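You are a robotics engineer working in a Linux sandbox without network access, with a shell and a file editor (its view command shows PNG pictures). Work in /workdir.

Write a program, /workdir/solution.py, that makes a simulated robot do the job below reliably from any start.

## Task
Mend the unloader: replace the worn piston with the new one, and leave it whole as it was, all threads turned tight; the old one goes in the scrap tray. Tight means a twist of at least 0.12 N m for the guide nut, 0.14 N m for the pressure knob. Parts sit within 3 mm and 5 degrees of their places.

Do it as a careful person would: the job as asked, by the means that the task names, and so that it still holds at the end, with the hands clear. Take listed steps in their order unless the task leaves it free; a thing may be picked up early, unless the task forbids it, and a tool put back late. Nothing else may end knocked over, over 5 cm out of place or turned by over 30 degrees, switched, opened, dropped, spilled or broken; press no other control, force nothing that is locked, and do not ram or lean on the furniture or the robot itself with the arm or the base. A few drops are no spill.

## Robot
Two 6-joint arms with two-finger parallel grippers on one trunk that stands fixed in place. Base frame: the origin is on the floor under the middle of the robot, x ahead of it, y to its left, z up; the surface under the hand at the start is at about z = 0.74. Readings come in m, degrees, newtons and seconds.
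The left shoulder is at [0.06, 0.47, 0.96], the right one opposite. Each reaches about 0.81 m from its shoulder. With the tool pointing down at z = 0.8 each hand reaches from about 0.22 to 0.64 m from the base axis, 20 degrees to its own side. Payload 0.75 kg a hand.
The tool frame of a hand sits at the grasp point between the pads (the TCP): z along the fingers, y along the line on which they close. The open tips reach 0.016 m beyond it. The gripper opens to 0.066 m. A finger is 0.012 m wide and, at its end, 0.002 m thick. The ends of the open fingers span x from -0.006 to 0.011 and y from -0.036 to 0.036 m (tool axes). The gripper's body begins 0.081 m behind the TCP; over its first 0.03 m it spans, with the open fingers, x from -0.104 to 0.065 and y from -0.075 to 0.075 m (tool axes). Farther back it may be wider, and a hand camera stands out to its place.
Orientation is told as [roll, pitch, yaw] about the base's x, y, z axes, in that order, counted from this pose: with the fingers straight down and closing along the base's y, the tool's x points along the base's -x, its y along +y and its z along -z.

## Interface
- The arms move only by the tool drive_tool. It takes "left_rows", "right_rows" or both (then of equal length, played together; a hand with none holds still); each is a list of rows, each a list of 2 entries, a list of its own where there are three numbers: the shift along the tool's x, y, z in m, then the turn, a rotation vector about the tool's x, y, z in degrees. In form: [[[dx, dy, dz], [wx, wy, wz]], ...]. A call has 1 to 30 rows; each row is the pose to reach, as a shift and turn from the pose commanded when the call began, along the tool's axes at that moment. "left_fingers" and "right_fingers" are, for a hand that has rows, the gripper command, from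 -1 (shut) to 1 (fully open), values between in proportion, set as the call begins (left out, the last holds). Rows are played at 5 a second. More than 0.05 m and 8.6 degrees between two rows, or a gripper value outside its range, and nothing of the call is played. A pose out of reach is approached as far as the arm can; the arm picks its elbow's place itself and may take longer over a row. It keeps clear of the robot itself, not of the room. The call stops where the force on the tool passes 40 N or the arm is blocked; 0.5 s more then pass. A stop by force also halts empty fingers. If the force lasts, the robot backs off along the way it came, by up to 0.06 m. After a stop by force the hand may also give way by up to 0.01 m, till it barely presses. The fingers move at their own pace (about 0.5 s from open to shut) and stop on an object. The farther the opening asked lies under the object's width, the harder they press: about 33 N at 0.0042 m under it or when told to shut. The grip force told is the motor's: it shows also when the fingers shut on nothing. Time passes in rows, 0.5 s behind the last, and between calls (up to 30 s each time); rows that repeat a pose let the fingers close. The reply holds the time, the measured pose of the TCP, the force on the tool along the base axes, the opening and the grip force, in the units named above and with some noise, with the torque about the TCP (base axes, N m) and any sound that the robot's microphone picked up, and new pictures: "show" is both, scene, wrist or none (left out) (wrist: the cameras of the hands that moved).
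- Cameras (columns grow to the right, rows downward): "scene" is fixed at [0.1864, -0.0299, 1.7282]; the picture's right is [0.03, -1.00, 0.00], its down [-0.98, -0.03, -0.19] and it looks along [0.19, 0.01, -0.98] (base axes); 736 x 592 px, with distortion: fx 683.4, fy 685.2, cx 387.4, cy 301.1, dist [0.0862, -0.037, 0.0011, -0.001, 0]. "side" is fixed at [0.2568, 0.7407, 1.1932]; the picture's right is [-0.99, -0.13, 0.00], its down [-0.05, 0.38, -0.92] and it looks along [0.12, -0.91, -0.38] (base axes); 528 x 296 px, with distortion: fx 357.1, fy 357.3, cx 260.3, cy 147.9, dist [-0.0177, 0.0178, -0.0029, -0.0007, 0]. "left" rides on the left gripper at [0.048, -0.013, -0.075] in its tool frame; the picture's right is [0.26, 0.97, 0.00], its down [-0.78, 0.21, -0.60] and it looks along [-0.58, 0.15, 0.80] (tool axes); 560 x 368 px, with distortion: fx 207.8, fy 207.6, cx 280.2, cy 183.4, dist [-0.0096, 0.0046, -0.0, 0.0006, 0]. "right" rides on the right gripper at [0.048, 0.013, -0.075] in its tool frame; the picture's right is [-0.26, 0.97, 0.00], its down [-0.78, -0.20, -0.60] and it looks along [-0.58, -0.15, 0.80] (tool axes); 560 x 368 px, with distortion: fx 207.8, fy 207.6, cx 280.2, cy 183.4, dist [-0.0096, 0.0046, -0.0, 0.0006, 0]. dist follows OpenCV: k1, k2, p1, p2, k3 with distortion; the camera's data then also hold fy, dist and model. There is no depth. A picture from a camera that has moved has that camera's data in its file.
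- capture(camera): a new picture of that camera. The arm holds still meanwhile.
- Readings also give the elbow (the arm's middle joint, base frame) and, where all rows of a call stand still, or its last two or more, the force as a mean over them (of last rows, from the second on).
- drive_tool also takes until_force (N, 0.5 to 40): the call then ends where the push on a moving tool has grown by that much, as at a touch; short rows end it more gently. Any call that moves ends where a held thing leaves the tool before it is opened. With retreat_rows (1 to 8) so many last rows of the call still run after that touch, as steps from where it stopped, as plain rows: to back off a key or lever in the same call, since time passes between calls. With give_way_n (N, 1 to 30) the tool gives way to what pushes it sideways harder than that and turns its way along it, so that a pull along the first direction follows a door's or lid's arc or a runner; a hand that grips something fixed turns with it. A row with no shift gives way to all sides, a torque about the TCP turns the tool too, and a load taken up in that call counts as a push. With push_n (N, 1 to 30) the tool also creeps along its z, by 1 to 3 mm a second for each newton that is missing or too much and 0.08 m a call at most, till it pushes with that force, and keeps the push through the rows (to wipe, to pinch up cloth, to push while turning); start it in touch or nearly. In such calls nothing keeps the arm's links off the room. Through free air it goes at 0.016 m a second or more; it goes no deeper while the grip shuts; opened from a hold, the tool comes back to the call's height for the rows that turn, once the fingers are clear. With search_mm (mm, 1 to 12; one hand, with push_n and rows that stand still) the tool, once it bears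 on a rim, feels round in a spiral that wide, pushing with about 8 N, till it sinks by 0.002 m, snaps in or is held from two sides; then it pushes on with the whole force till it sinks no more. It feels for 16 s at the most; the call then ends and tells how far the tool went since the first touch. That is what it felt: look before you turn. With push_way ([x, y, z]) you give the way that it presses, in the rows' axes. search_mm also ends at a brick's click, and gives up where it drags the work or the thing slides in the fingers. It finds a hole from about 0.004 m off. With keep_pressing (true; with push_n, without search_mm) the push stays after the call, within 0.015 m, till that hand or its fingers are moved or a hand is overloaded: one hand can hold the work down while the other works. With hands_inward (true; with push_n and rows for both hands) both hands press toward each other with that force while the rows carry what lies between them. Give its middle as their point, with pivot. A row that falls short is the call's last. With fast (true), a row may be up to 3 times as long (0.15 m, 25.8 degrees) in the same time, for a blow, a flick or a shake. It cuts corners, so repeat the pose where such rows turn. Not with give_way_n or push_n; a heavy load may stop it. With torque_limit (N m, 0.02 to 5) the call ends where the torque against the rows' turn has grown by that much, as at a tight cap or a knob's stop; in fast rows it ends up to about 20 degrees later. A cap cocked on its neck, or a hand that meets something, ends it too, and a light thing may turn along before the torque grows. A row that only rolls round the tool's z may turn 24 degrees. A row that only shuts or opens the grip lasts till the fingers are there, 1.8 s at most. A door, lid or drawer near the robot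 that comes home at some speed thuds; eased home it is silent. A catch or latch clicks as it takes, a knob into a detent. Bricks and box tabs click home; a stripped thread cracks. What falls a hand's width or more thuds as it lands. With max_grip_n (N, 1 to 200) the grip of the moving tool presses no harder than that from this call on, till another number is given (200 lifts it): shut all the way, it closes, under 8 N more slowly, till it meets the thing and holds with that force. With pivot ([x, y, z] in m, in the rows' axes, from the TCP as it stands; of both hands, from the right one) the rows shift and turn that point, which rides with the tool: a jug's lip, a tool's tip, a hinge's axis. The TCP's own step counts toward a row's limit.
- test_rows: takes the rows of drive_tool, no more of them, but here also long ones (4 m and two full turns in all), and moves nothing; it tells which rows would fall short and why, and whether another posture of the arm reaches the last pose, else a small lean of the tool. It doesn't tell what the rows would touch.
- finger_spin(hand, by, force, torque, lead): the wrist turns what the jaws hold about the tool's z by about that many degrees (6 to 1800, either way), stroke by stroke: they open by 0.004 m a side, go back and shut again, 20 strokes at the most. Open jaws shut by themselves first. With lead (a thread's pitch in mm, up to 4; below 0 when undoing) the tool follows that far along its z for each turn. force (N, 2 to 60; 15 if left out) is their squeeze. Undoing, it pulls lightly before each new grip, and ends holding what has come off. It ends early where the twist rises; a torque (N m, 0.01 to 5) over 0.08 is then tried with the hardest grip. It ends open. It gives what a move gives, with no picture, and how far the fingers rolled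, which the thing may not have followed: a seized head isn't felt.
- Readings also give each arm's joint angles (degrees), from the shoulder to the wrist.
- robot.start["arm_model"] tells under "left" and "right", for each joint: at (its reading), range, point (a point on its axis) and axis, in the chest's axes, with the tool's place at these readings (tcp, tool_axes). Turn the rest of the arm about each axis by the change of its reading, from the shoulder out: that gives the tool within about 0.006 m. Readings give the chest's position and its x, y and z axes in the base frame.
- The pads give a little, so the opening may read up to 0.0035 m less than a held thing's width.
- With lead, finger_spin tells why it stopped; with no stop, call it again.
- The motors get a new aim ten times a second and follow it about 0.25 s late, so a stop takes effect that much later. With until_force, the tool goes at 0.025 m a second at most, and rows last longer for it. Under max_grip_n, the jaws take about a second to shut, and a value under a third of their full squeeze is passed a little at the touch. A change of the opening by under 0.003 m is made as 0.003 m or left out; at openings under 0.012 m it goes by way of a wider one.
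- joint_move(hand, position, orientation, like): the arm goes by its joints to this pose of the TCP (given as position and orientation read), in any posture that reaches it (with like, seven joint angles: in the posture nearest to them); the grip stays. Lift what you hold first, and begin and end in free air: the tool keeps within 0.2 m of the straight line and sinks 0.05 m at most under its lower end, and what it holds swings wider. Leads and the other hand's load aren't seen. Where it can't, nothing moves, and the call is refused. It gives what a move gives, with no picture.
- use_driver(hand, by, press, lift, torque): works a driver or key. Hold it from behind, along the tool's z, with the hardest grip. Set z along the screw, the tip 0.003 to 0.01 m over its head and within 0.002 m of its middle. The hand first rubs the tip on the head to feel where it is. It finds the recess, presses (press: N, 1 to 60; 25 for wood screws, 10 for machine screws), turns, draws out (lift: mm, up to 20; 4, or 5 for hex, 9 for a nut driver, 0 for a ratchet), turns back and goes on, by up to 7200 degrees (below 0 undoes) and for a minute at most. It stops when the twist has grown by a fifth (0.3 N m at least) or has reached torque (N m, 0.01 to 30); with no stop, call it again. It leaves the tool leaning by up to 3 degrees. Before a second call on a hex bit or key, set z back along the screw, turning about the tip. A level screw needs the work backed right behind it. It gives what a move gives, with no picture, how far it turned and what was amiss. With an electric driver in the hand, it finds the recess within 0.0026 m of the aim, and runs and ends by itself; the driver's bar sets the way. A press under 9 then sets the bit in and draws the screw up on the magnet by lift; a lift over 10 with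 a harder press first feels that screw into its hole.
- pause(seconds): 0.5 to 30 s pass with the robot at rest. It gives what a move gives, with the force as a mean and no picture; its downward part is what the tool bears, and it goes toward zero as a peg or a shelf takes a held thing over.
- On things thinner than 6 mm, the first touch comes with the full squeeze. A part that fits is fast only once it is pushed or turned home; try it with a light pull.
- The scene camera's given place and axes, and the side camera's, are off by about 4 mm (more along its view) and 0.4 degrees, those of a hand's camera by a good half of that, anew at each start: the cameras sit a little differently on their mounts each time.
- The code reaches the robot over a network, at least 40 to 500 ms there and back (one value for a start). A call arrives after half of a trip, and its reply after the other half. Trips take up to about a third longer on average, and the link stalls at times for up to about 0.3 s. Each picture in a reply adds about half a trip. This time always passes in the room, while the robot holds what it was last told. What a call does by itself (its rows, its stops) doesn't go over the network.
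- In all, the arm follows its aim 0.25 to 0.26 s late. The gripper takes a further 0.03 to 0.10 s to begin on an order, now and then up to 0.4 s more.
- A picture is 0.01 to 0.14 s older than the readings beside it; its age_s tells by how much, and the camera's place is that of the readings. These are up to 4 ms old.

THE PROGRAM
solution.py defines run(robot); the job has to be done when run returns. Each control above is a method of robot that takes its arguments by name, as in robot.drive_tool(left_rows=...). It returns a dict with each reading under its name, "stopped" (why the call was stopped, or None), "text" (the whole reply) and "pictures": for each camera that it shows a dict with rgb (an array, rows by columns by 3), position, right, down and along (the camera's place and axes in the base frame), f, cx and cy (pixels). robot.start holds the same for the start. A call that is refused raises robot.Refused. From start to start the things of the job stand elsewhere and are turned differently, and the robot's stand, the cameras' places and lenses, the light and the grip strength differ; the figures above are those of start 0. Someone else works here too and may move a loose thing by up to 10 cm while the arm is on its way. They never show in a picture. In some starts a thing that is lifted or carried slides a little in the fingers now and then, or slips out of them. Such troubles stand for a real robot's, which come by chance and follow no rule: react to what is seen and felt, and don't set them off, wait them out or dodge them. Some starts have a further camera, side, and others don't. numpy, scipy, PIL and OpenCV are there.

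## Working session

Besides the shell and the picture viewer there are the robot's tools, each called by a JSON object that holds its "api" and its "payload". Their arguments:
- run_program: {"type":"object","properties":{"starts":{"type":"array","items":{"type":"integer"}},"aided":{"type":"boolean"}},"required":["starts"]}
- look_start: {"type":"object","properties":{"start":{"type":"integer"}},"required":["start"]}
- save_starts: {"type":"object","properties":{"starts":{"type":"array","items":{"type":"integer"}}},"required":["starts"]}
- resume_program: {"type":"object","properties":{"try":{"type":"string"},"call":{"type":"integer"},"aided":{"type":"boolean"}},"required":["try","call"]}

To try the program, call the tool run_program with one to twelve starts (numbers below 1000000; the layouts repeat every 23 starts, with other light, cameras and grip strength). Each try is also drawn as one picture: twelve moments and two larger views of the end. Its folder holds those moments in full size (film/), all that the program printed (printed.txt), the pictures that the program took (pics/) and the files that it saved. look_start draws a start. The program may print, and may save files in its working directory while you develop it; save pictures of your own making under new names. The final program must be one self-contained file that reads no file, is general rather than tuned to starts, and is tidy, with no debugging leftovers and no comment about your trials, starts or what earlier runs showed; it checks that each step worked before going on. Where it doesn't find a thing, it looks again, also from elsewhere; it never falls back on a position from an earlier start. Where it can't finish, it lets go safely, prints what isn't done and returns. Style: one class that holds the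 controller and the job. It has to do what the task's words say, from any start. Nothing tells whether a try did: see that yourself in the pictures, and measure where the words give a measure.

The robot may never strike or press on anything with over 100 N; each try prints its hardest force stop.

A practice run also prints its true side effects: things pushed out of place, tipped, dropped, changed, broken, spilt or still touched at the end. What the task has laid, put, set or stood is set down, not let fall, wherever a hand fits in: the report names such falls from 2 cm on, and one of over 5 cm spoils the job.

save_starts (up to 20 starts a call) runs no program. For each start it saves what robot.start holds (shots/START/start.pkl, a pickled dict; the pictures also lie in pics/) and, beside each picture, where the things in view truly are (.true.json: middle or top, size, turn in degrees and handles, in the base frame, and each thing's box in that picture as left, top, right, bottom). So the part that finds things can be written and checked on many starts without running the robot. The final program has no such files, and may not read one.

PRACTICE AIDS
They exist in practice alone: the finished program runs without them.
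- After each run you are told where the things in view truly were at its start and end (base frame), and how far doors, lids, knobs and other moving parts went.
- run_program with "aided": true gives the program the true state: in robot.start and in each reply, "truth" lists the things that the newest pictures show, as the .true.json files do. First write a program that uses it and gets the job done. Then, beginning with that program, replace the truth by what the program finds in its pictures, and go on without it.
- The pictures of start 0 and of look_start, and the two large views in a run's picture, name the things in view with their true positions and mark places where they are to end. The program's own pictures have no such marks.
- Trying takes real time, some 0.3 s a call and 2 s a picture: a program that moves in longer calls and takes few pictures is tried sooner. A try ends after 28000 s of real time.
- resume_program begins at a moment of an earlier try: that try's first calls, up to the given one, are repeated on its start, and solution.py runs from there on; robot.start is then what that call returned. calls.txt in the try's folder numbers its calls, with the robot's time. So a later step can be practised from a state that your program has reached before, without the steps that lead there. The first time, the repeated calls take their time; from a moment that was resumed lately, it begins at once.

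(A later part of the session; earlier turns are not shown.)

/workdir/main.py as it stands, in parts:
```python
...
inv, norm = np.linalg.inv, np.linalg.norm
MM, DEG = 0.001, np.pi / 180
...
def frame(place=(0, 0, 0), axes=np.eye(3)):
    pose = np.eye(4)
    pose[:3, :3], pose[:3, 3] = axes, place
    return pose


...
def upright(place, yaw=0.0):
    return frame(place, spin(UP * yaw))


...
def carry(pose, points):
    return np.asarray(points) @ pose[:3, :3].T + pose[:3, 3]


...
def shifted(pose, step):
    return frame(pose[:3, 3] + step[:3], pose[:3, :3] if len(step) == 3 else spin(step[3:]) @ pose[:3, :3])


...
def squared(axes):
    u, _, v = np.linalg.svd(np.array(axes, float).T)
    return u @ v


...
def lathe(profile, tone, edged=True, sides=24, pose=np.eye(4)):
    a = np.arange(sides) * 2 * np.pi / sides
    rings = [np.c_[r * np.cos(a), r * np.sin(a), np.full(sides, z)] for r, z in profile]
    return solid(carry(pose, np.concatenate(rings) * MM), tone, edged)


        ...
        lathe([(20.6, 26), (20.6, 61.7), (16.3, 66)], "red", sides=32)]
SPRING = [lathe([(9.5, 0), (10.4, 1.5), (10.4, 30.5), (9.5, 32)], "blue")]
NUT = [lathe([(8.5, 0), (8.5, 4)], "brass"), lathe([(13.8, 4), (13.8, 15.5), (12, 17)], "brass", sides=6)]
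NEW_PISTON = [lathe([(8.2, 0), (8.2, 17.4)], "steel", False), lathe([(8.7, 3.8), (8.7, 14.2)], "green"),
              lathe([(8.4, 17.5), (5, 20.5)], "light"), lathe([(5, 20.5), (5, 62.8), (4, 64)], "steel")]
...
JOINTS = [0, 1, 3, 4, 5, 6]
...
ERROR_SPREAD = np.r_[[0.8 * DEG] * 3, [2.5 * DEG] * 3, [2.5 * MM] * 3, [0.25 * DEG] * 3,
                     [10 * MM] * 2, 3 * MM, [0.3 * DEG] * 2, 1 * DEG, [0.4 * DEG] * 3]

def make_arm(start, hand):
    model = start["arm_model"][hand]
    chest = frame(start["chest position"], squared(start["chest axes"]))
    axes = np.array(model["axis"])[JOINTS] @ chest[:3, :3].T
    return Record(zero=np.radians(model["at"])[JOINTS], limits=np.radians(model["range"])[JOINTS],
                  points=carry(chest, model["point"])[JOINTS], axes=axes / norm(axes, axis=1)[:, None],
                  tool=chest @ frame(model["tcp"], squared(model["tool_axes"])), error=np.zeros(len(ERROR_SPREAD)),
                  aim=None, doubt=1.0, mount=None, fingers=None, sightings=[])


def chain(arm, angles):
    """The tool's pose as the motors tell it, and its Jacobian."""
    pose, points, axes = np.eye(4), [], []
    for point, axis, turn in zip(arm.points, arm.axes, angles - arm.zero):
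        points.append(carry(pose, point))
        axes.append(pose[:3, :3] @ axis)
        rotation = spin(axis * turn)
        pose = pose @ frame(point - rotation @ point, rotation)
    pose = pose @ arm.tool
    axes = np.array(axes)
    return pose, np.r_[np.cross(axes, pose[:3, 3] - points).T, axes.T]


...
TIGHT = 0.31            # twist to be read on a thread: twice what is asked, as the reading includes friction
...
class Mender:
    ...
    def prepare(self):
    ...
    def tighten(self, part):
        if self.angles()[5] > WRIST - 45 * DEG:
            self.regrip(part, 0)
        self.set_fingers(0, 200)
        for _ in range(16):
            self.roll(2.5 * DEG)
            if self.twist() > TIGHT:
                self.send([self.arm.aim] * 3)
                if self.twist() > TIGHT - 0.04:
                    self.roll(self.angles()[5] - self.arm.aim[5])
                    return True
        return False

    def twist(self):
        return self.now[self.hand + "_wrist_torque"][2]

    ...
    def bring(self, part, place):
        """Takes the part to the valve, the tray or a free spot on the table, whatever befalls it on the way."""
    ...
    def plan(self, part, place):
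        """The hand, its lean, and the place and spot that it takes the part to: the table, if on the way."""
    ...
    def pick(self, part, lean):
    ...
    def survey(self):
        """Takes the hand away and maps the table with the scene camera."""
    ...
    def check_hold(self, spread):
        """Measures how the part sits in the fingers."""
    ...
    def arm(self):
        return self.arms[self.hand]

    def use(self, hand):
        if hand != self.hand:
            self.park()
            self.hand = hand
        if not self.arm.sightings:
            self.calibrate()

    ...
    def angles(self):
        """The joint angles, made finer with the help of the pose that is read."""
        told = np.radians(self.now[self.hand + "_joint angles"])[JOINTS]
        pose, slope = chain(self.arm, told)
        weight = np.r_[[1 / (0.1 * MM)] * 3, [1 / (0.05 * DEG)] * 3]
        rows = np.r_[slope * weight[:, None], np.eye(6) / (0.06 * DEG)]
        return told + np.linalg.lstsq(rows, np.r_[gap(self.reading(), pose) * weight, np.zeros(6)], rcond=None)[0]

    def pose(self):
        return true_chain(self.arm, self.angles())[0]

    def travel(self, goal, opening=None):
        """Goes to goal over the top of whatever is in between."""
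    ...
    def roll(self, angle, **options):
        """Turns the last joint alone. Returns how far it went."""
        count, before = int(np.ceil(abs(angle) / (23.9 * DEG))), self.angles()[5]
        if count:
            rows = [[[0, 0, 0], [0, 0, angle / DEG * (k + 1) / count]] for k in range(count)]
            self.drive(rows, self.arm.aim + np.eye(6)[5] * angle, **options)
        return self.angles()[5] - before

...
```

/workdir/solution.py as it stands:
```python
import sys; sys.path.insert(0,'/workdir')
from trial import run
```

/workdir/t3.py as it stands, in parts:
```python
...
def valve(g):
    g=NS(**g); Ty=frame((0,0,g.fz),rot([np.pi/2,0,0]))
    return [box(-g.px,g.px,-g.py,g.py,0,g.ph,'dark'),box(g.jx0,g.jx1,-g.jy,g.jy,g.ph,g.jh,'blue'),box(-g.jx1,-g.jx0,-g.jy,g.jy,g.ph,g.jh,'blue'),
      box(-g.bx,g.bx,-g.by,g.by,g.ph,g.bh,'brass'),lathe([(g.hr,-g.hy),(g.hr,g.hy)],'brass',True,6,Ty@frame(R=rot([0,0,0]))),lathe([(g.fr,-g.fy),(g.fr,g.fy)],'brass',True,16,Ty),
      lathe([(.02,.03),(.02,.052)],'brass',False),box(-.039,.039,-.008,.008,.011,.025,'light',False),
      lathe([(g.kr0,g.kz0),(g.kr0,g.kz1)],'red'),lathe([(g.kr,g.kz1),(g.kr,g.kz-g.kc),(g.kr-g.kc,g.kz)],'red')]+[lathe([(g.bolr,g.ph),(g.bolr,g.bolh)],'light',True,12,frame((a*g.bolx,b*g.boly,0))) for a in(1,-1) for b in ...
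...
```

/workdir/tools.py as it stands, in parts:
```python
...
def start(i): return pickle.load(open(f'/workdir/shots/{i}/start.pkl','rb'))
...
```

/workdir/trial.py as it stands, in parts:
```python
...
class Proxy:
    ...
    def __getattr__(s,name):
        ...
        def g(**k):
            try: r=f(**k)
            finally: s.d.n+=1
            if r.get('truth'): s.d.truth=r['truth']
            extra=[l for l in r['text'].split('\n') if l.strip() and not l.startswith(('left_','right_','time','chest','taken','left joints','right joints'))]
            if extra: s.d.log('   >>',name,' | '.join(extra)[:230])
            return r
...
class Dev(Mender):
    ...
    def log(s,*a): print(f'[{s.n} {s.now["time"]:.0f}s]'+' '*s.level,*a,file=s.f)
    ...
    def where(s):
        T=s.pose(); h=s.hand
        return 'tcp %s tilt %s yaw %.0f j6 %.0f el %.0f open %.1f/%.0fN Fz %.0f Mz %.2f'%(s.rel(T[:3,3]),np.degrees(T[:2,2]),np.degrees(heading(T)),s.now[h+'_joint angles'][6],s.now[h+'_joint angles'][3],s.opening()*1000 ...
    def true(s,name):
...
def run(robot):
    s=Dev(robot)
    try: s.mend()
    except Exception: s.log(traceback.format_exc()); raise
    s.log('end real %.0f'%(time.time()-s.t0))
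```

View /workdir/v/a.jpg

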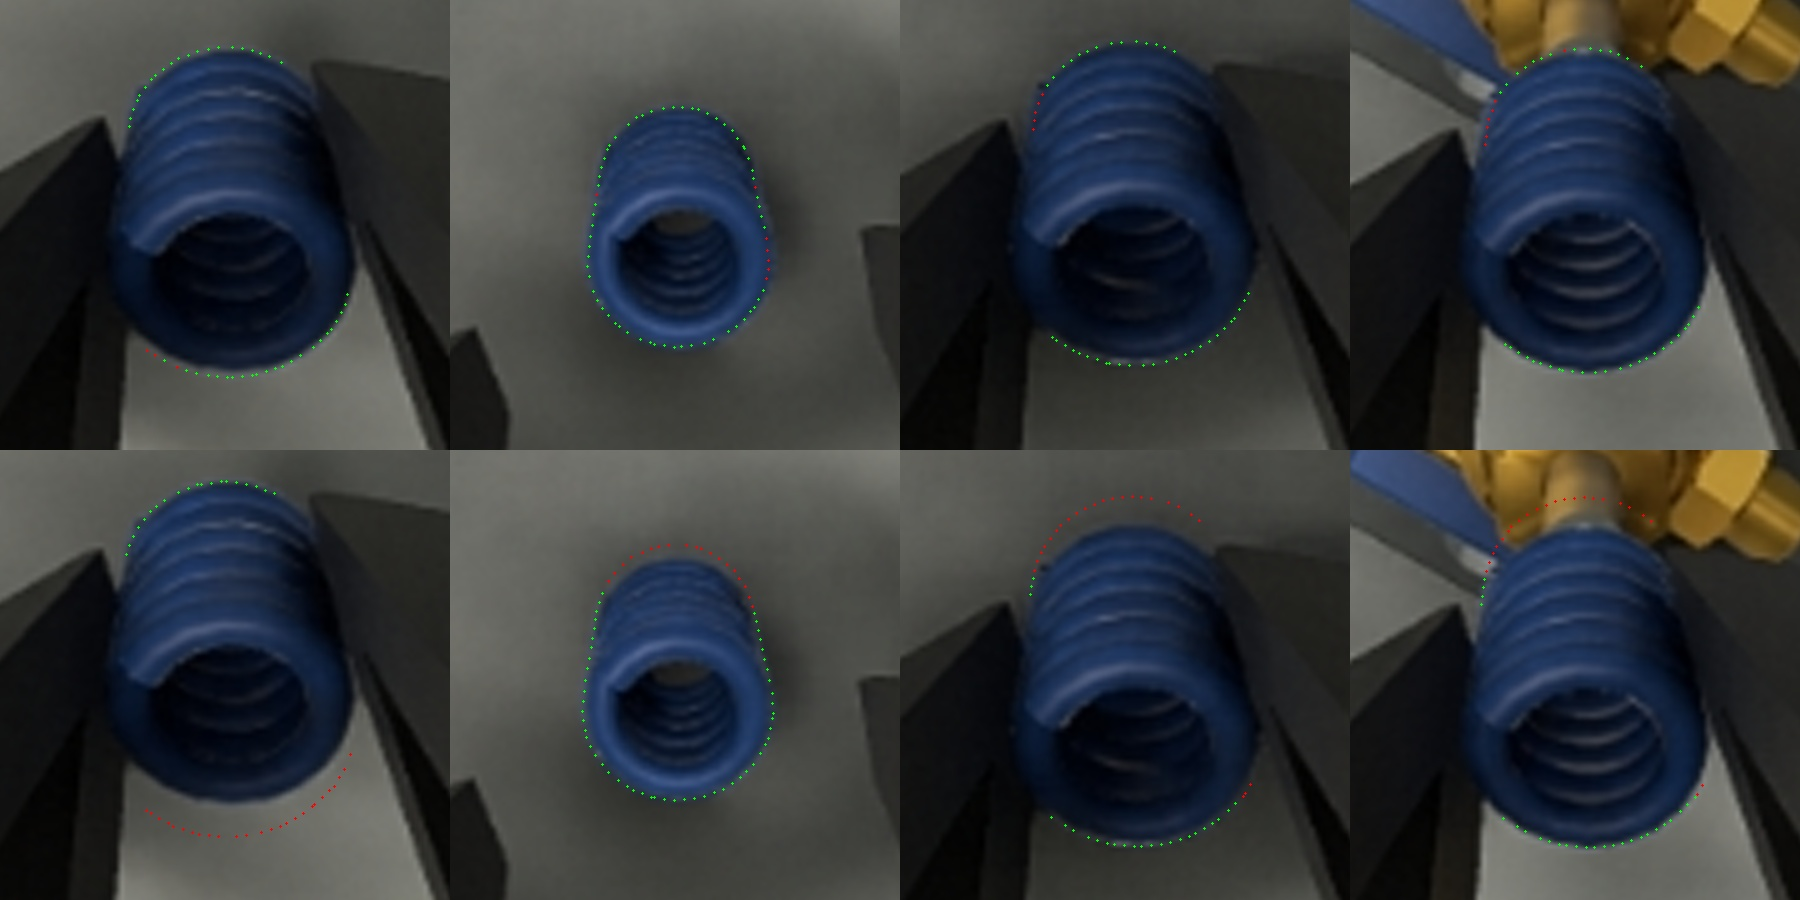

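```bash
cd /workdir && python - <<'E'
s=open('main.py').read()
s=s.replace('''SPRING = [lathe([(9.5, 0), (10.4, 1.5), (10.4, 30.5), (9.5, 32)], "blue")]''','''SPRING = [lathe([(9.2, 2.1), (10.2, 3.6), (10.2, 29.1), (9.2, 30.6)], "blue")]''')
s=s.replace('''NUT = [lathe([(8.5, 0), (8.5, 4)], "brass"), lathe([(13.8, 4), (13.8, 15.5), (12, 17)], "brass", sides=6)]''','''NUT = [lathe([(8.5, 0), (8.5, 4)], "brass"),
       lathe([(13.8, 4), (13.8, 15.5), (12, 17)], "brass", True, 6, upright((0, 0, 0), 30 * DEG))]''')
open('main.py','w').write(s)
E
cp main.py solution.py
```

```text
(no output)
```

{"api": "run_program", "payload": {"starts": [47]}}

```text
start 47: the program ran to its end; ended at 39 s after 19 calls; force stops 0; side effects: none; picture: runs/019_start47/film.png
truly, at the start (base frame, m): new piston middle [0.401, 0.036, 0.772], turned 138.0 degrees; pressure knob middle [0.44, 0.13, 0.825], turned -90.0 degrees; scrap tray top [0.414, 0.326, 0.744], turned -60.0 degrees; piston collar middle [0.38, -0.035, 0.747], turned -90.0 degrees; brush strip middle [0.41, -0.212, 0.758], turned 0.0 degrees; scrap tray middle [0.414, 0.326, 0.753], turned -60.0 degrees; brush strip middle [0.41, -0.262, 0.758], turned 0.0 degrees; brush strip middle [0.41, -0.312, 0.758], turned 0.0 degrees; leaflet middle [0.648, 0.09, 0.873], turned -89.0 degrees; brush strip middle [0.41, -0.362, 0.758], turned 0.0 degrees
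truly, at the end (base frame, m): new piston middle [0.401, 0.036, 0.772], turned 138.0 degrees; pressure knob middle [0.44, 0.13, 0.825], turned -90.0 degrees; scrap tray top [0.414, 0.326, 0.744], turned -60.0 degrees; piston collar middle [0.38, -0.035, 0.747], turned -90.0 degrees; leaflet middle [0.648, 0.09, 0.873], turned -89.0 degrees; scrap tray middle [0.414, 0.326, 0.753], turned -60.0 degrees; brush strip middle [0.41, -0.362, 0.758], turned 0.0 degrees; brush strip middle [0.41, -0.312, 0.758], turned 0.0 degrees; brush strip middle [0.41, -0.212, 0.758], turned 0.0 degrees; brush strip middle [0.41, -0.262, 0.758], turned 0.0 degrees
Stopped: row 1 steps farther than a row can; nothing moved. Not done: take off the pressure knob, take off the spring, take off the guide nut, scrap the worn piston, fit the new piston, fit the guide nut, fit the spring, fit the pressure knob, check the result.
The hand is not clear: row 1 steps farther than a row can; nothing moved.
```

```bash
cd /workdir && cat runs/019_start47/calls.txt | tr '\n' ';'; printf "import sys\nsys.path.insert(0,'/workdir')\nfrom trial import run\n" > dev_solution.py; cp dev_solution.py solution.py
python - <<'E'
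s=open('trial.py').read()
s=s.replace('''            try: r=f(**k)
            finally: s.d.n+=1''','''            try: r=f(**k)
            except s.Refused as e:
                s.d.log('REFUSED',e,str(k)[:600],traceback.format_stack()[-8:]); raise
            finally: s.d.n+=1''')
open('trial.py','w').write(s)
E
```

```text
1 2.5 s drive_tool;2 7.0 s drive_tool;3 7.1 s capture;4 17.5 s drive_tool;5 17.6 s capture;6 20.8 s drive_tool;7 20.9 s capture;8 25.8 s drive_tool;9 25.9 s capture;10 29.3 s drive_tool;11 29.4 s capture;12 32.3 s drive_tool;13 32.4 s capture;14 35.3 s drive_tool;15 36.1 s drive_tool;16 38.1 s drive_tool;17 39.2 s drive_tool;
```

{"api": "run_program", "payload": {"starts": [47], "aided": true}}

```text
start 47: the program ran to its end; ended at 40 s after 19 calls; force stops 0; side effects: none; picture: runs/020_start47/film.png
truly, at the start (base frame, m): new piston middle [0.401, 0.036, 0.772], turned 138.0 degrees; pressure knob middle [0.44, 0.13, 0.825], turned -90.0 degrees; scrap tray top [0.414, 0.326, 0.744], turned -60.0 degrees; piston collar middle [0.38, -0.035, 0.747], turned -90.0 degrees; brush strip middle [0.41, -0.212, 0.758], turned 0.0 degrees; scrap tray middle [0.414, 0.326, 0.753], turned -60.0 degrees; brush strip middle [0.41, -0.262, 0.758], turned 0.0 degrees; brush strip middle [0.41, -0.312, 0.758], turned 0.0 degrees; leaflet middle [0.648, 0.09, 0.873], turned -89.0 degrees; brush strip middle [0.41, -0.362, 0.758], turned 0.0 degrees
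truly, at the end (base frame, m): new piston middle [0.401, 0.036, 0.772], turned 138.0 degrees; pressure knob middle [0.44, 0.13, 0.825], turned -90.0 degrees; scrap tray top [0.414, 0.326, 0.744], turned -60.0 degrees; piston collar middle [0.38, -0.035, 0.747], turned -90.0 degrees; leaflet middle [0.648, 0.09, 0.873], turned -89.0 degrees; scrap tray middle [0.414, 0.326, 0.753], turned -60.0 degrees; brush strip middle [0.41, -0.362, 0.758], turned 0.0 degrees; brush strip middle [0.41, -0.312, 0.758], turned 0.0 degrees; brush strip middle [0.41, -0.212, 0.758], turned 0.0 degrees; brush strip middle [0.41, -0.262, 0.758], turned 0.0 degrees
Stopped: row 1 steps farther than a row can; nothing moved. Not done: take off the pressure knob, take off the spring, take off the guide nut, scrap the worn piston, fit the new piston, fit the guide nut, fit the spring, fit the pressure knob, check the result.
The hand is not clear: row 1 steps farther than a row can; nothing moved.
```

```bash
cd /workdir && cut -c1-1500 runs/020_start47/dev.txt | tail -22
```

```text
[3 7s] survey valve [440.3 126.9] 0.1 tray [-26.5 197.5  -0. ] true [-26. 196.] yaw -60.0 tilt 0 z [ 0. 26.] [('pressure knob', '[0. 0.] yaw -90.0 tilt 0 z [ 52. 118.]'), ('new piston', '[-39. -94.] yaw 138.0 tilt 0 z [ 0. 64.]')]
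[3 7s] search (0)  est [-40.3 -94.9  -0. ] yaw -0 tilt 0.0 true [-39. -94.] yaw 138.0 tilt 0 z [ 0. 64.]
[3 7s] > take_off pressure knob real 14
[4 18s]   travel (1)  tcp [-42.1  41.1 179. ] tilt [-0.1  0.7] yaw -42 j6 0 el 86 open 66.1/0N Fz 2 Mz 0.02
[5 18s]   sight_valve (1) = 0.0054 tcp [-41.8  39.  178.6] tilt [-0.6  0.1] yaw -40 j6 0 el 86 open 66.1/0N Fz 2 Mz 0.02
[6 21s]   travel (1)  tcp [-49.6  -2.8 159.2] tilt [5.1 0.2] yaw 3 j6 51 el 85 open 66.1/0N Fz -1 Mz 0.02
[7 21s]   sight_valve (1) = 0.0028 tcp [-50.3  -3.7 159.3] tilt [ 4.4 -0.4] yaw 4 j6 51 el 85 open 66.1/0N Fz -1 Mz 0.02
[8 26s]   travel (1)  tcp [ -3.2  50.5 159.5] tilt [ 0.  -5.2] yaw -87 j6 -55 el 85 open 66.1/0N Fz 2 Mz 0.02
[9 26s]   sight_valve (1) = 0.0016 tcp [ -2.7  49.8 159.2] tilt [-0.  -5.2] yaw -87 j6 -55 el 85 open 66.1/0N Fz 2 Mz 0.02
[10 30s]   travel (1)  tcp [-58.9  53.8 124.3] tilt [ 7.5 -6.8] yaw -42 j6 -2 el 107 open 66.1/0N Fz -1 Mz 0.00
[11 30s]   sight_valve (1) = 0.0013 tcp [-59.1  53.6 124.9] tilt [ 7.5 -6.9] yaw -42 j6 -2 el 107 open 66.1/0N Fz -1 Mz 0.00
[12 33s]   travel (1)  tcp [ -0.9  -0.3 149. ] tilt [-0.4  0.2] yaw -42 j6 -2 el 70 open 66.1/0N Fz 1 Mz 0.02
[13 33s]   sight_valve (1) = 0.0014 tcp [ -0.2  -0.2 149.6] tilt [-0.5  0.1] yaw -42 j6 -2 el 70 open 66.1/0N Fz 1 Mz 0.02
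[14 36s]   travel (1)  tcp [ 0.9  0.5 75.7] tilt [0.1 0. ] yaw -42 j6 -2 el 76 open 56.0/0N Fz 1 Mz -0.02
[16 38s]     REFUSED row 1 steps farther than a row can; nothing moved {'left_rows': [[[-0.0019437138450870556, 0.0024873104162643767, 0.0009522347132867592], [-0.2327369942773088, -0.3663452894248611, -26.36931217854202]], [[-0.0019437138450870556, 0.0024873104162643767, 0.0009522347132867592], [-0.2327369942773088, -0.3663452894248611, -26.36931217854202]], [[-0.0019437138450870556, 0.0024873104162643767, 0.0009522347132867592], [-0.2327369942773088, -0.3663452894248611, -26.36931217854202]], [[6.876422246394898e-05, 0.0007474618444685, 0.0004918151660483483], [-0.06885934927675566, 0.05059601239095336, -26.172311486322943]]]} ['  File "/workdir/main.py", line 721, in regrip\n    self.settle(grasp_pose(part, part.pose[:3, 3], heading(self.pose()), 0), 0.9 * MM)\n', '  File "/workdir/trial.py", line 70, in g\n    try: r=f(s,*a,**k)\n', '  File "/workdir/main.py", line 1092, in settle\n    self.move(goal)\n', '  File "/workdir/main.py", line 1095, in move\n    self.play(line(self.pose(), goal, pace), free, opening)\n', '  File "/workdir/main.py", line 1113, in play\n    self.send(aims + [aims[-1]] * 2 + [angles], opening)\n', '  File "/workdir/main.py", line 1138, in send\n    self.drive([[step[:3].tolist(), np.degrees(step[3:]).tolist()] for step in steps], aims[-1], **options)\n', '  File "/workdir/main.py", line 1141, in drive\n    self.now = self.robot.drive_tool(**{self.hand + "_rows": rows}, **options)\n', '  File "/workdir/trial.py", line 14, in g\n    s.d.log(\'REFUSE
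[17 38s]    !! settle Refused('row 1 steps farther than a row can; nothing moved') tcp [ 1.6 -0.2 75.6] tilt [ 0.3 -0.1] yaw 151 j6 -169 el 76 open 56.0/0N Fz -1 Mz -0.03
[17 38s]   !! regrip Refused('row 1 steps farther than a row can; nothing moved') tcp [ 1.6 -0.2 75.6] tilt [ 0.3 -0.1] yaw 151 j6 -169 el 76 open 56.0/0N Fz -1 Mz -0.03
[17 38s]  !! unscrew Refused('row 1 steps farther than a row can; nothing moved') tcp [ 1.6 -0.2 75.6] tilt [ 0.3 -0.1] yaw 151 j6 -169 el 76 open 56.0/0N Fz -1 Mz -0.03
[17 38s] !! take_off Refused('row 1 steps farther than a row can; nothing moved') tcp [ 1.6 -0.2 75.6] tilt [ 0.3 -0.1] yaw 151 j6 -169 el 76 open 56.0/0N Fz -1 Mz -0.03
[18 40s]  REFUSED row 1 steps farther than a row can; nothing moved {'left_rows': [[[0.004779937605661311, -0.0019411588693177828, -0.0186432441184895], [0.06147805959875932, 1.5925492972983437, -26.35259545341616]], [[0.004326832724586324, -0.0022858590285539937, -0.03411108801120155], [0.08099186145027928, 1.5925213225962744, -26.388821480917734]], [[0.0038686927853668757, -0.002628220584051044, -0.04957660511240758], [0.09963877608777064, 1.592435517978457, -26.42834799716161]], [[0.0036379249149103704, -0.002798148830826075, -0.05730838918764558], [0.1085723849958283, 1.5923868294296246, -26.449498023266035]], [[0.0036379249149103704, -0.002798148830826075 ['  File "/workdir/main.py", line 1044, in park\n    self.travel(goal)\n', '  File "/workdir/trial.py", line 70, in g\n    try: r=f(s,*a,**k)\n', '  File "/workdir/main.py", line 1080, in travel\n    self.move(raised[0], 0.02)\n', '  File "/workdir/main.py", line 1095, in move\n    self.play(line(self.pose(), goal, pace), free, opening)\n', '  File "/workdir/main.py", line 1113, in play\n    self.send(aims + [aims[-1]] * 2 + [angles], opening)\n',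 '  File "/workdir/main.py", line 1138, in send\n    self.drive([[step[:3].tolist(), np.degrees(step[3:]).tolist()] for step in steps], aims[-1], **options)\n', '  File "/workdir/main.py", line 1141, in drive\n    self.now = self.robot.drive_tool(**{self.hand + "_rows": rows}, **options)\n', '  File "/workdir/trial.py", line 14, in g\n    s.d.log(\'REFUSED\',e,str(k)[:600],trac
[19 40s] !! travel Refused('row 1 steps farther than a row can; nothing moved') tcp [ 1.8 -0.5 75.6] tilt [ 0.3 -0.2] yaw 151 j6 -169 el 76 open 66.1/0N Fz 0 Mz -0.01
[19 40s] end real 49
```

```bash
cd /workdir && python - <<'E'
from tools import *
s=start(1)
for h in ('left','right'):
    m=s['arm_model'][h]; print(h); print(np.c_[m['at'],m['range'],m['axis']].round(2)); print(m['tool_axes'])
E
```

```text
left
[[  17.21 -175.    175.      0.      0.     -1.  ]
 [   5.58 -104.     70.      0.3     0.96    0.  ]
 [   0.      0.      0.      0.      0.      0.  ]
 [  79.5     2.    178.      0.3     0.96    0.  ]
 [   0.03 -175.    175.     -0.95    0.29   -0.09]
 [  95.78 -105.    126.      0.3     0.96   -0.  ]
 [  17.12 -175.    175.      0.01   -0.      1.  ]]
[[-0.9999, 0.0007, 0.0138], [0.0008, 1.0, 0.0039], [-0.0138, 0.004, -0.9999]]
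right
[[  57.01 -175.    175.      0.      0.      1.  ]
 [  42.68 -104.     70.     -0.84    0.54    0.  ]
 [   0.      0.      0.      0.      0.      0.  ]
 [  34.9     2.    178.     -0.84    0.54    0.  ]
 [   0.03 -175.    175.      0.53    0.82    0.22]
 [ 103.47 -105.    126.     -0.84    0.54    0.  ]
 [  56.72 -175.    175.     -0.01   -0.02   -1.  ]]
[[-0.9999, -0.0044, 0.0096], [-0.0045, 0.9999, -0.015], [-0.0096, -0.015, -0.9998]]
```

```bash
cd /workdir && python - <<'E'
s=open('main.py').read()
old=s[s.index('def make_arm'):s.index('def chain')]
new='''def make_arm(start, hand):
    """The arm's model. Its last joint counts about the tool's z, in whichever way it is read."""
    model = start["arm_model"][hand]
    chest = frame(start["chest position"], squared(start["chest axes"]))
    signs = np.r_[np.ones(5), np.sign(np.dot(model["axis"][6], model["tool_axes"][2]))]
    axes = np.array(model["axis"])[JOINTS] @ chest[:3, :3].T * signs[:, None]
    return Record(signs=signs, zero=np.radians(model["at"])[JOINTS] * signs,
                  limits=np.sort(np.radians(model["range"])[JOINTS] * signs[:, None]),
                  points=carry(chest, model["point"])[JOINTS], axes=axes / norm(axes, axis=1)[:, None],
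                  tool=chest @ frame(model["tcp"], squared(model["tool_axes"])), error=np.zeros(len(ERROR_SPREAD)),
                  aim=None, doubt=1.0, mount=None, fingers=None, sightings=[])


'''
s=s.replace(old,new)
s=s.replace('told = np.radians(self.now[self.hand + "_joint angles"])[JOINTS]','told = np.radians(self.now[self.hand + "_joint angles"])[JOINTS] * self.arm.signs')
open('main.py','w').write(s)
s=open('trial.py').read()
s=s.replace("s.now[h+'_joint angles'][6],","s.now[h+'_joint angles'][6]*s.arm.signs[5],")
s=s.replace("s.d.log('REFUSED',e,str(k)[:600],traceback.format_stack()[-8:]); raise","s.d.log('REFUSED',e,str(k)[:300]); raise")
open('trial.py','w').write(s)
E
```

```text
(no output)
```

{"api": "run_program", "payload": {"starts": [47], "aided": true}}

```text
start 47: the program ran to its end; ended at 480 s after 266 calls; force stops 0; side effects: none; picture: runs/021_start47/film.png
truly, at the start (base frame, m): new piston middle [0.401, 0.036, 0.772], turned 138.0 degrees; pressure knob middle [0.44, 0.13, 0.825], turned -90.0 degrees; scrap tray top [0.414, 0.326, 0.744], turned -60.0 degrees; piston collar middle [0.38, -0.035, 0.747], turned -90.0 degrees; brush strip middle [0.41, -0.212, 0.758], turned 0.0 degrees; scrap tray middle [0.414, 0.326, 0.753], turned -60.0 degrees; brush strip middle [0.41, -0.262, 0.758], turned 0.0 degrees; brush strip middle [0.41, -0.312, 0.758], turned 0.0 degrees; leaflet middle [0.648, 0.09, 0.873], turned -89.0 degrees; brush strip middle [0.41, -0.362, 0.758], turned 0.0 degrees
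truly, at the end (base frame, m): new piston middle [0.44, 0.13, 0.812], turned 146.0 degrees; guide nut middle [0.44, 0.13, 0.811], turned 48.0 degrees; pressure knob middle [0.44, 0.13, 0.825], turned 110.0 degrees; worn piston middle [0.413, 0.328, 0.776], turned -71.0 degrees; scrap tray top [0.414, 0.326, 0.744], turned -60.0 degrees; brush strip middle [0.41, -0.362, 0.758], turned 0.0 degrees; brush strip middle [0.41, -0.312, 0.758], turned 0.0 degrees; scrap tray middle [0.414, 0.326, 0.753], turned -60.0 degrees; brush strip middle [0.41, -0.262, 0.758], turned 0.0 degrees; brush strip middle [0.41, -0.212, 0.758], turned 0.0 degrees
The unloader is mended.
```

```bash
cd /workdir; grep -v -E "travel|settle|regrip|sight_valve" runs/021_start47/dev.txt | cut -c1-200
```

```text
[3 7s] survey valve [440.3 126.9] 0.1 tray [-26.5 197.5  -0. ] true [-26. 196.] yaw -60.0 tilt 0 z [ 0. 26.] [('pressure knob', '[0. 0.] yaw -90.0 tilt 0 z [ 52. 118.]'), ('new piston', '[-39. -94.] y
[3 7s] search (0)  est [-40.3 -94.9  -0. ] yaw -0 tilt 0.0 true [-39. -94.] yaw 138.0 tilt 0 z [ 0. 64.]
[3 7s] > take_off pressure knob real 14
[42 92s]  unscrew (39)  tcp [-0.5  0.3 79.5] tilt [-0.2  0. ] yaw -40 j6 -0 el 76 open 56.2/0N Fz 0 Mz 0.05
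[42 92s]  > bring pressure knob table real 105
[42 92s]   plan (0) = (left 0.0000 table [312. 132. 740.]) tcp [-0.5  0.3 79.5] tilt [-0.2  0. ] yaw -40 j6 -0 el 76 open 56.2/0N Fz 0 Mz 0.05
[48 102s]   pick (6)  tcp [ -0.4  -1.  138.6] tilt [-0.2 -0.2] yaw -42 j6 2 el 72 open 40.0/33N Fz -1 Mz 0.00
[52 108s]    check_hold (1) = fit n123 0.89 x[ 0.4  0.1 -1.  -0.5  2.6  0. ] est [-127.9    2.6   45.1] yaw -53 tilt 2.5 true [-128.    2.] yaw 97.0 tilt 1 z [ 45. 112.]
[54 112s]    sink (1) = 0.0002 tcp [-128.5    6.4   24.3] tilt [ 1.8 -2. ] yaw -53 j6 2 el 106 open 40.0/33N Fz 3 Mz -0.05
[55 113s]   put (7)  tcp [-128.7    6.1   24.3] tilt [ 1.7 -2.1] yaw -53 j6 2 el 106 open 56.9/0N Fz 1 Mz -0.06
[55 113s]  bring (13)  tcp [-128.7    6.1   24.3] tilt [ 1.7 -2.1] yaw -53 j6 2 el 106 open 56.9/0N Fz 1 Mz -0.06
[55 113s] take_off (52)  tcp [-128.7    6.1   24.3] tilt [ 1.7 -2.1] yaw -53 j6 2 el 106 open 56.9/0N Fz 1 Mz -0.06
[55 113s] > take_off spring real 134
[55 113s]  > bring spring table real 134
[55 113s]   plan (0) = (left 0.0000 table [326.  52. 740.]) tcp [-128.7    6.1   24.3] tilt [ 1.7 -2.1] yaw -53 j6 2 el 106 open 56.9/0N Fz 1 Mz -0.06
[61 125s]   pick (6)  tcp [ -1.6   0.4 138.2] tilt [-0.  0.] yaw -42 j6 2 el 72 open 20.0/13N Fz -2 Mz -0.01
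[64 129s]    check_hold (1) = fit n40 0.85 x[ 0.4  0.3 -1.3  0.  -0.8  0. ] est [-113.2  -74.6   43.9] yaw -58 tilt 0.6 true [-113.  -75.] yaw -105.0 tilt 0 z [45. 77.]
[66 133s]    sink (1) = -0.0013 tcp [-113.   -76.1   24.9] tilt [-0.3  0.5] yaw -58 j6 2 el 81 open 20.0/12N Fz -1 Mz 0.05
[67 134s]   put (6)  tcp [-112.8  -76.4   24.8] tilt [-0.2  0.4] yaw -58 j6 2 el 81 open 36.9/0N Fz 0 Mz -0.01
[67 134s]  bring (12)  tcp [-112.8  -76.4   24.8] tilt [-0.2  0.4] yaw -58 j6 2 el 81 open 36.9/0N Fz 0 Mz -0.01
[67 134s] take_off (12)  tcp [-112.8  -76.4   24.8] tilt [-0.2  0.4] yaw -58 j6 2 el 81 open 36.9/0N Fz 0 Mz -0.01
[67 134s] > take_off guide nut real 160
[92 184s]  unscrew (25)  tcp [ 0.1 -0.3 87.5] tilt [ 0.  -0.1] yaw 5 j6 -45 el 75 open 40.3/0N Fz -0 Mz -0.06
[92 184s]  > bring guide nut table real 215
[92 184s]   plan (0) = (left 0.0000 table [308. 216. 740.]) tcp [ 0.1 -0.3 87.5] tilt [ 0.  -0.1] yaw 5 j6 -45 el 75 open 40.3/0N Fz -0 Mz -0.06
[97 193s]   pick (5)  tcp [ -0.4   0.2 133.7] tilt [-0.2  0.1] yaw -55 j6 16 el 72 open 23.0/33N Fz -1 Mz 0.02
[100 198s]    check_hold (1) = fit n49 0.92 x[ 0.7  0.1  0.3 -0.   0.4 -0. ] est [-131.5   89.3   46.4] yaw -46 tilt 0.3 true [-133.   89.] yaw 43.0 tilt 0 z [45. 63.]
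[102 202s]    sink (1) = 0.0010 tcp [-132.6   89.2   23.5] tilt [ 0.2 -0.3] yaw -46 j6 2 el 120 open 23.0/33N Fz 4 Mz 0.02
[103 203s]   put (6)  tcp [-131.    87.6   23.5] tilt [ 0.7 -0.8] yaw -46 j6 2 el 120 open 40.1/0N Fz 2 Mz -0.02
[103 203s]  bring (11)  tcp [-131.    87.6   23.5] tilt [ 0.7 -0.8] yaw -46 j6 2 el 120 open 40.1/0N Fz 2 Mz -0.02
[103 203s] take_off (36)  tcp [-131.    87.6   23.5] tilt [ 0.7 -0.8] yaw -46 j6 2 el 120 open 40.1/0N Fz 2 Mz -0.02
[103 203s] > bring worn piston tray real 241
[103 203s]  plan (0) = (left 0.0000 tray [414. 324. 744.]) tcp [-131.    87.6   23.5] tilt [ 0.7 -0.8] yaw -46 j6 2 el 120 open 40.1/0N Fz 2 Mz -0.02
[109 214s]  pick (6)  tcp [ -0.   -0.5 130.6] tilt [0.1 0. ] yaw -42 j6 2 el 72 open 8.6/33N Fz -2 Mz 0.01
[112 219s]   check_hold (1) = fit n31 0.78 x[ 0.9 -0.1  1.9  0.   0.3  0. ] est [-24.3 195.4  50.1] yaw -22 tilt 0.3 true [-26. 196.] yaw -70.0 tilt 0 z [ 47. 112.]
[113 219s]   check_tray (1)  tcp [-24.9 195.9 105.7] tilt [ 0.1 -0.2] yaw -22 j6 2 el 111 open 8.6/33N Fz -2 Mz 0.01
[116 225s]   sink (2) = 0.0023 tcp [-22.2 195.2  61.9] tilt [ 1.7 -0.6] yaw -22 j6 2 el 114 open 8.6/33N Fz 10 Mz 0.09
[117 226s]  put (8)  tcp [-24.5 196.2  59.9] tilt [ 1.3 -0.4] yaw -22 j6 2 el 114 open 25.7/0N Fz 4 Mz 0.01
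[117 226s] bring (14)  tcp [-24.5 196.2  59.9] tilt [ 1.3 -0.4] yaw -22 j6 2 el 114 open 25.7/0N Fz 4 Mz 0.01
[117 226s] > fit_part new piston real 270
[117 226s]  > bring new piston valve real 270
[117 226s]   plan (0) = (left 0.0000 valve [440.3 126.9 780. ]) tcp [-24.5 196.2  59.9] tilt [ 1.3 -0.4] yaw -22 j6 2 el 114 open 25.7/0N Fz 4 Mz 0.01
[120 232s]    locate (1)  est [-40.6 -93.5  -0. ] yaw 0 tilt 0.0 true [-39. -94.] yaw 138.0 tilt 0 z [ 0. 64.]
[126 239s]    check_hold (1) = fit n38 0.60 x[ 1.2 -0.1 -0.   0.  -0.   0. ] est [-39.5 -94.2  -0. ] yaw -52 tilt 0.0 true [-39. -94.] yaw 138.0 tilt 0 z [ 0. 64.]
[127 241s]   pick (10)  tcp [-40.5 -92.7  83.4] tilt [-0.2  0.2] yaw -52 j6 2 el 58 open 8.8/33N Fz -2 Mz -0.04
[130 246s]    check_hold (1) = fit n32 0.52 x[ 0.7 -0.1 -0.4 -0.  -1.2  0. ] est [-0.2  0.4 77.8] yaw -42 tilt 1.4 true [0. 2.] yaw 148.0 tilt 1 z [ 78. 142.]
[135 254s]    sink (3) = 0.0012 tcp [-0.1 -0.4 99.5] tilt [-0.8  0.7] yaw -42 j6 2 el 73 open 8.8/33N Fz -1 Mz 0.03
[136 256s]   put (9)  tcp [-0.1 -0.4 99.5] tilt [-0.8  0.7] yaw -42 j6 2 el 73 open 25.7/0N Fz -0 Mz 0.05
[136 256s]  bring (19)  tcp [-0.1 -0.4 99.5] tilt [-0.8  0.7] yaw -42 j6 2 el 73 open 25.7/0N Fz -0 Mz 0.05
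[136 256s] fit_part (19)  tcp [-0.1 -0.4 99.5] tilt [-0.8  0.7] yaw -42 j6 2 el 73 open 25.7/0N Fz -0 Mz 0.05
[136 256s] > fit_part guide nut real 307
[136 256s]  > bring guide nut valve real 307
[136 256s]   plan (0) = (left 0.0000 valve [440.3 126.9 805. ]) tcp [-0.1 -0.4 99.5] tilt [-0.8  0.7] yaw -42 j6 2 el 73 open 25.7/0N Fz -0 Mz 0.05
[139 260s]    locate (1)  est [-132.6   88.8   -0. ] yaw 11 tilt 0.0 true [-133.   88.] yaw 43.0 tilt 0 z [ 0. 17.]
[143 265s]    check_hold (1) = fit n44 0.80 x[ 0.7  0.2  0.1 -0.  -0.   0. ] est [-132.3   88.2    0.1] yaw -49 tilt 0.0 true [-134.   88.] yaw 43.0 tilt 1 z [ 0. 18.]
[144 267s]   pick (8)  tcp [-132.9   89.1   51.1] tilt [-0.2  0.1] yaw -49 j6 5 el 120 open 23.2/33N Fz -2 Mz 0.05
[147 272s]    check_hold (1) = fit n41 0.93 x[-0.1  0.2  0.9 -0.1 -0.4  0. ] est [ -0.1   0.5 114. ] yaw -42 tilt 0.3 true [-1.  2.] yaw 50.0 tilt 1 z [114. 132.]
[153 283s]    sink (5) = -0.0001 tcp [ 0.4 -0.8 86.5] tilt [ 0.  -0.2] yaw -42 j6 2 el 75 open 23.0/33N Fz 2 Mz 0.04
[154 284s]   put (10)  tcp [ 0.6 -0.7 86.4] tilt [ 0.  -0.1] yaw -42 j6 2 el 75 open 40.1/0N Fz 1 Mz 0.02
[154 284s]  bring (18)  tcp [ 0.6 -0.7 86.4] tilt [ 0.  -0.1] yaw -42 j6 2 el 75 open 40.1/0N Fz 1 Mz 0.02
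[172 322s]      >> drive_tool stopped in row 10 (left hand): the torque grew by the amount asked; the commanded pose is now the measured one
[181 334s]   tighten (9) = True tcp [ 0.1 -1.5 86.6] tilt [ 0.2 -0.6] yaw -102 j6 62 el 76 open 23.0/32N Fz -0 Mz -0.17
[183 336s]  screw_on (29) = (18.6167 True) tcp [ 0.3 -1.4 86.7] tilt [ 0.3 -0.6] yaw -41 j6 1 el 76 open 40.1/0N Fz -1 Mz 0.02
[183 336s] fit_part (47)  tcp [ 0.3 -1.4 86.7] tilt [ 0.3 -0.6] yaw -41 j6 1 el 76 open 40.1/0N Fz -1 Mz 0.02
[183 336s] > fit_part spring real 413
[183 336s]  > bring spring valve real 413
[183 336s]   plan (0) = (left 0.0000 valve [440.3 126.9 819. ]) tcp [ 0.3 -1.4 86.7] tilt [ 0.3 -0.6] yaw -41 j6 1 el 76 open 40.1/0N Fz -1 Mz 0.02
[187 342s]    locate (1)  est [-113.8  -76.4   -0. ] yaw -58 tilt 0.0 true [-112.  -78.] yaw -105.0 tilt 0 z [ 0. 32.]
[192 349s]    check_hold (1) = fit n30 0.67 x[ 0.9 -0.1 -0.1  0.  -0.  -0. ] est [-113.1  -76.9   -0.1] yaw -58 tilt 0.0 true [-113.  -77.] yaw -105.0 tilt 0 z [ 0. 32.]
[193 351s]   pick (10)  tcp [-113.7  -75.6   53.7] tilt [0. 0.] yaw -58 j6 2 el 81 open 20.0/13N Fz -1 Mz 0.07
[196 356s]    check_hold (1) = fit n41 0.91 x[ 0.4  0.1 -1.1  0.1 -0.7  0. ] est [  0.    0.1 116.7] yaw -42 tilt 0.8 true [0. 1.] yaw -90.0 tilt 0 z [118. 150.]
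[205 371s]    sink (3) = -0.0015 tcp [ -0.2  -0.1 104.4] tilt [-0.4  0.2] yaw -42 j6 2 el 74 open 20.0/13N Fz 3 Mz 0.00
[206 372s]   put (13)  tcp [ -0.6  -0.2 104.4] tilt [-0.6  0.1] yaw -42 j6 2 el 74 open 36.9/0N Fz -0 Mz -0.02
[206 372s]  bring (23)  tcp [ -0.6  -0.2 104.4] tilt [-0.6  0.1] yaw -42 j6 2 el 74 open 36.9/0N Fz -0 Mz -0.02
[206 372s] fit_part (23)  tcp [ -0.6  -0.2 104.4] tilt [-0.6  0.1] yaw -42 j6 2 el 74 open 36.9/0N Fz -0 Mz -0.02
[206 372s] > fit_part pressure knob real 458
[206 372s]  > bring pressure knob valve real 458
[206 372s]   plan (0) = (left 0.0000 valve [440.3 126.9 798. ]) tcp [ -0.6  -0.2 104.4] tilt [-0.6  0.1] yaw -42 j6 2 el 74 open 36.9/0N Fz -0 Mz -0.02
[209 376s]    locate (1)  est [-128.2    5.3   -0. ] yaw -53 tilt 0.0 true [-128.    4.] yaw 97.0 tilt 0 z [ 0. 66.]
[214 383s]    check_hold (1) = fit n108 0.84 x[ 0.6  0.2  0.  -0.   0.  -0. ] est [-127.5    5.1    0. ] yaw -53 tilt 0.0 true [-128.    4.] yaw 97.0 tilt 0 z [ 0. 66.]
[215 385s]   pick (9)  tcp [-127.5    5.9   53.6] tilt [-0.   0.3] yaw -53 j6 2 el 103 open 40.0/32N Fz -0 Mz 0.01
[218 390s]    check_hold (1) = fit n97 0.78 x[-0.1  0.1 -0.5  0.2  1.7  0. ] est [  1.    2.6 120.2] yaw -42 tilt 2.0 true [1. 3.] yaw 108.0 tilt 0 z [121. 187.]
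[227 405s]    sink (6) = -0.0009 tcp [-0.5 -0.1 81.2] tilt [ 1.  -1.2] yaw -42 j6 2 el 78 open 40.0/33N Fz -2 Mz 0.01
[228 406s]   put (13)  tcp [-0.5 -0.1 81.2] tilt [ 1.  -1.2] yaw -42 j6 2 el 78 open 56.9/0N Fz -1 Mz 0.04
[228 406s]  bring (22)  tcp [-0.5 -0.1 81.2] tilt [ 1.  -1.2] yaw -42 j6 2 el 78 open 56.9/0N Fz -1 Mz 0.04
[254 463s]      >> drive_tool stopped in row 6 (left hand): the torque grew by the amount asked; the commanded pose is now the measured one
[261 471s]   tighten (7) = True tcp [ 1.7 -1.  75.2] tilt [ 0.4 -0.5] yaw 4 j6 -44 el 76 open 38.9/32N Fz 1 Mz -0.18
[263 473s]  screw_on (35) = (24.9724 True) tcp [ 1.2 -0.7 75.1] tilt [ 0.3 -0.4] yaw -40 j6 -0 el 76 open 56.9/0N Fz -0 Mz 0.03
[263 473s] fit_part (57)  tcp [ 1.2 -0.7 75.1] tilt [ 0.3 -0.4] yaw -40 j6 -0 el 76 open 56.9/0N Fz -0 Mz 0.03
[263 473s] > inspect real 579
[266 480s]  survey valve [440.3 126.9] 0.1 tray [-26.4 197.5  -0. ] true [-26. 196.] yaw -60.0 tilt 0 z [ 0. 26.] [('pressure knob', '[0. 0.] yaw 110.0 tilt 0 z [ 52. 118.]'), ('guide nut', '[0. 0.] y
[266 480s] inspect (3)  tcp [-163.9  292.3  309.8] tilt [ 0.2 -0.9] yaw 1 j6 -11 el 118 open 56.9/0N Fz -0 Mz -0.02
[266 480s] end real 587
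```

View /workdir/runs/021_start47/film.png

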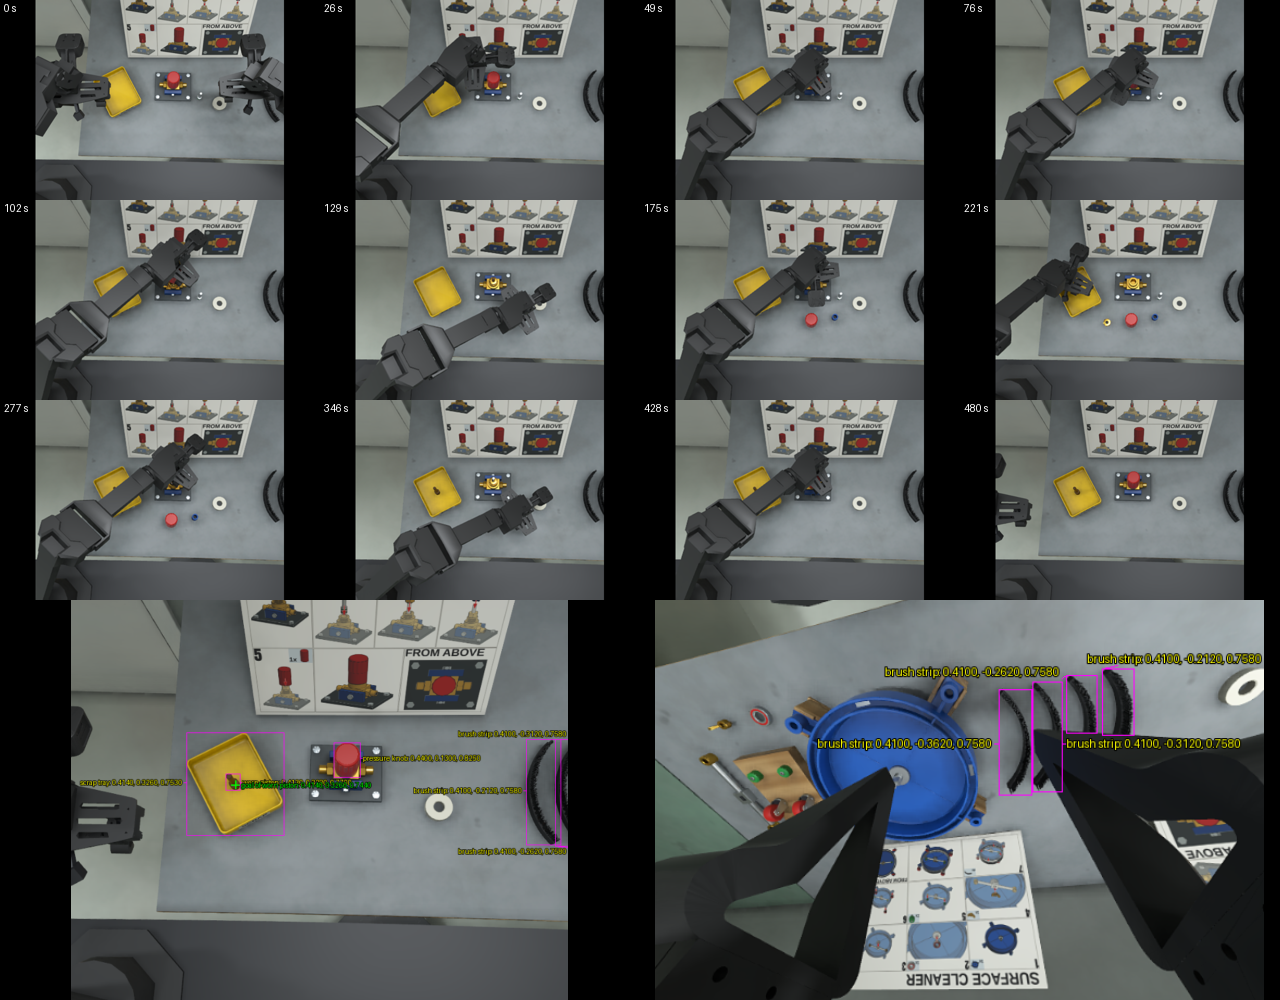

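```bash
cd /workdir && python - <<'E'
s=open('main.py').read()
old='''                if self.twist() > TIGHT - 0.04:
                    self.roll(self.angles()[5] - self.arm.aim[5])
                    return True
'''
new='''                if self.twist() > TIGHT - 0.04:
                    return True
'''
assert old in s
s=s.replace(old,new)
open('main.py','w').write(s)
E
cat > probe.py <<'E'
from trial import *
def run(robot):
    s=Dev(robot)
    try:
        s.prepare()
        s.bring(s.new,'table')
        for k in range(2):
            hand,lean,_,_=s.plan(s.new,'table'); s.use(hand)
            try:
                s.pick(s.new,lean)
                s.travel(shifted(s.pose(),np.r_[(s.valve[:2,3]-s.pose()[:2,3])*.5,0.05]))
                s.check_hold([1 * MM, 0.5 * MM, 4 * MM, 0.5 * DEG, 2 * DEG, 1e-5])
            except LookupError as e:
                print('trouble',e); s.survey()
            s.bring(s.new,'table')
    except Exception as e:
        s.log(traceback.format_exc()); print('END',repr(e))
        try: s.survey()
        except Exception: pass
    s.log('end real %.0f'%(time.time()-s.t0))
E
printf "import sys\nsys.path.insert(0,'/workdir')\nfrom probe import run\n" > solution.py
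```

```text
(no output)
```

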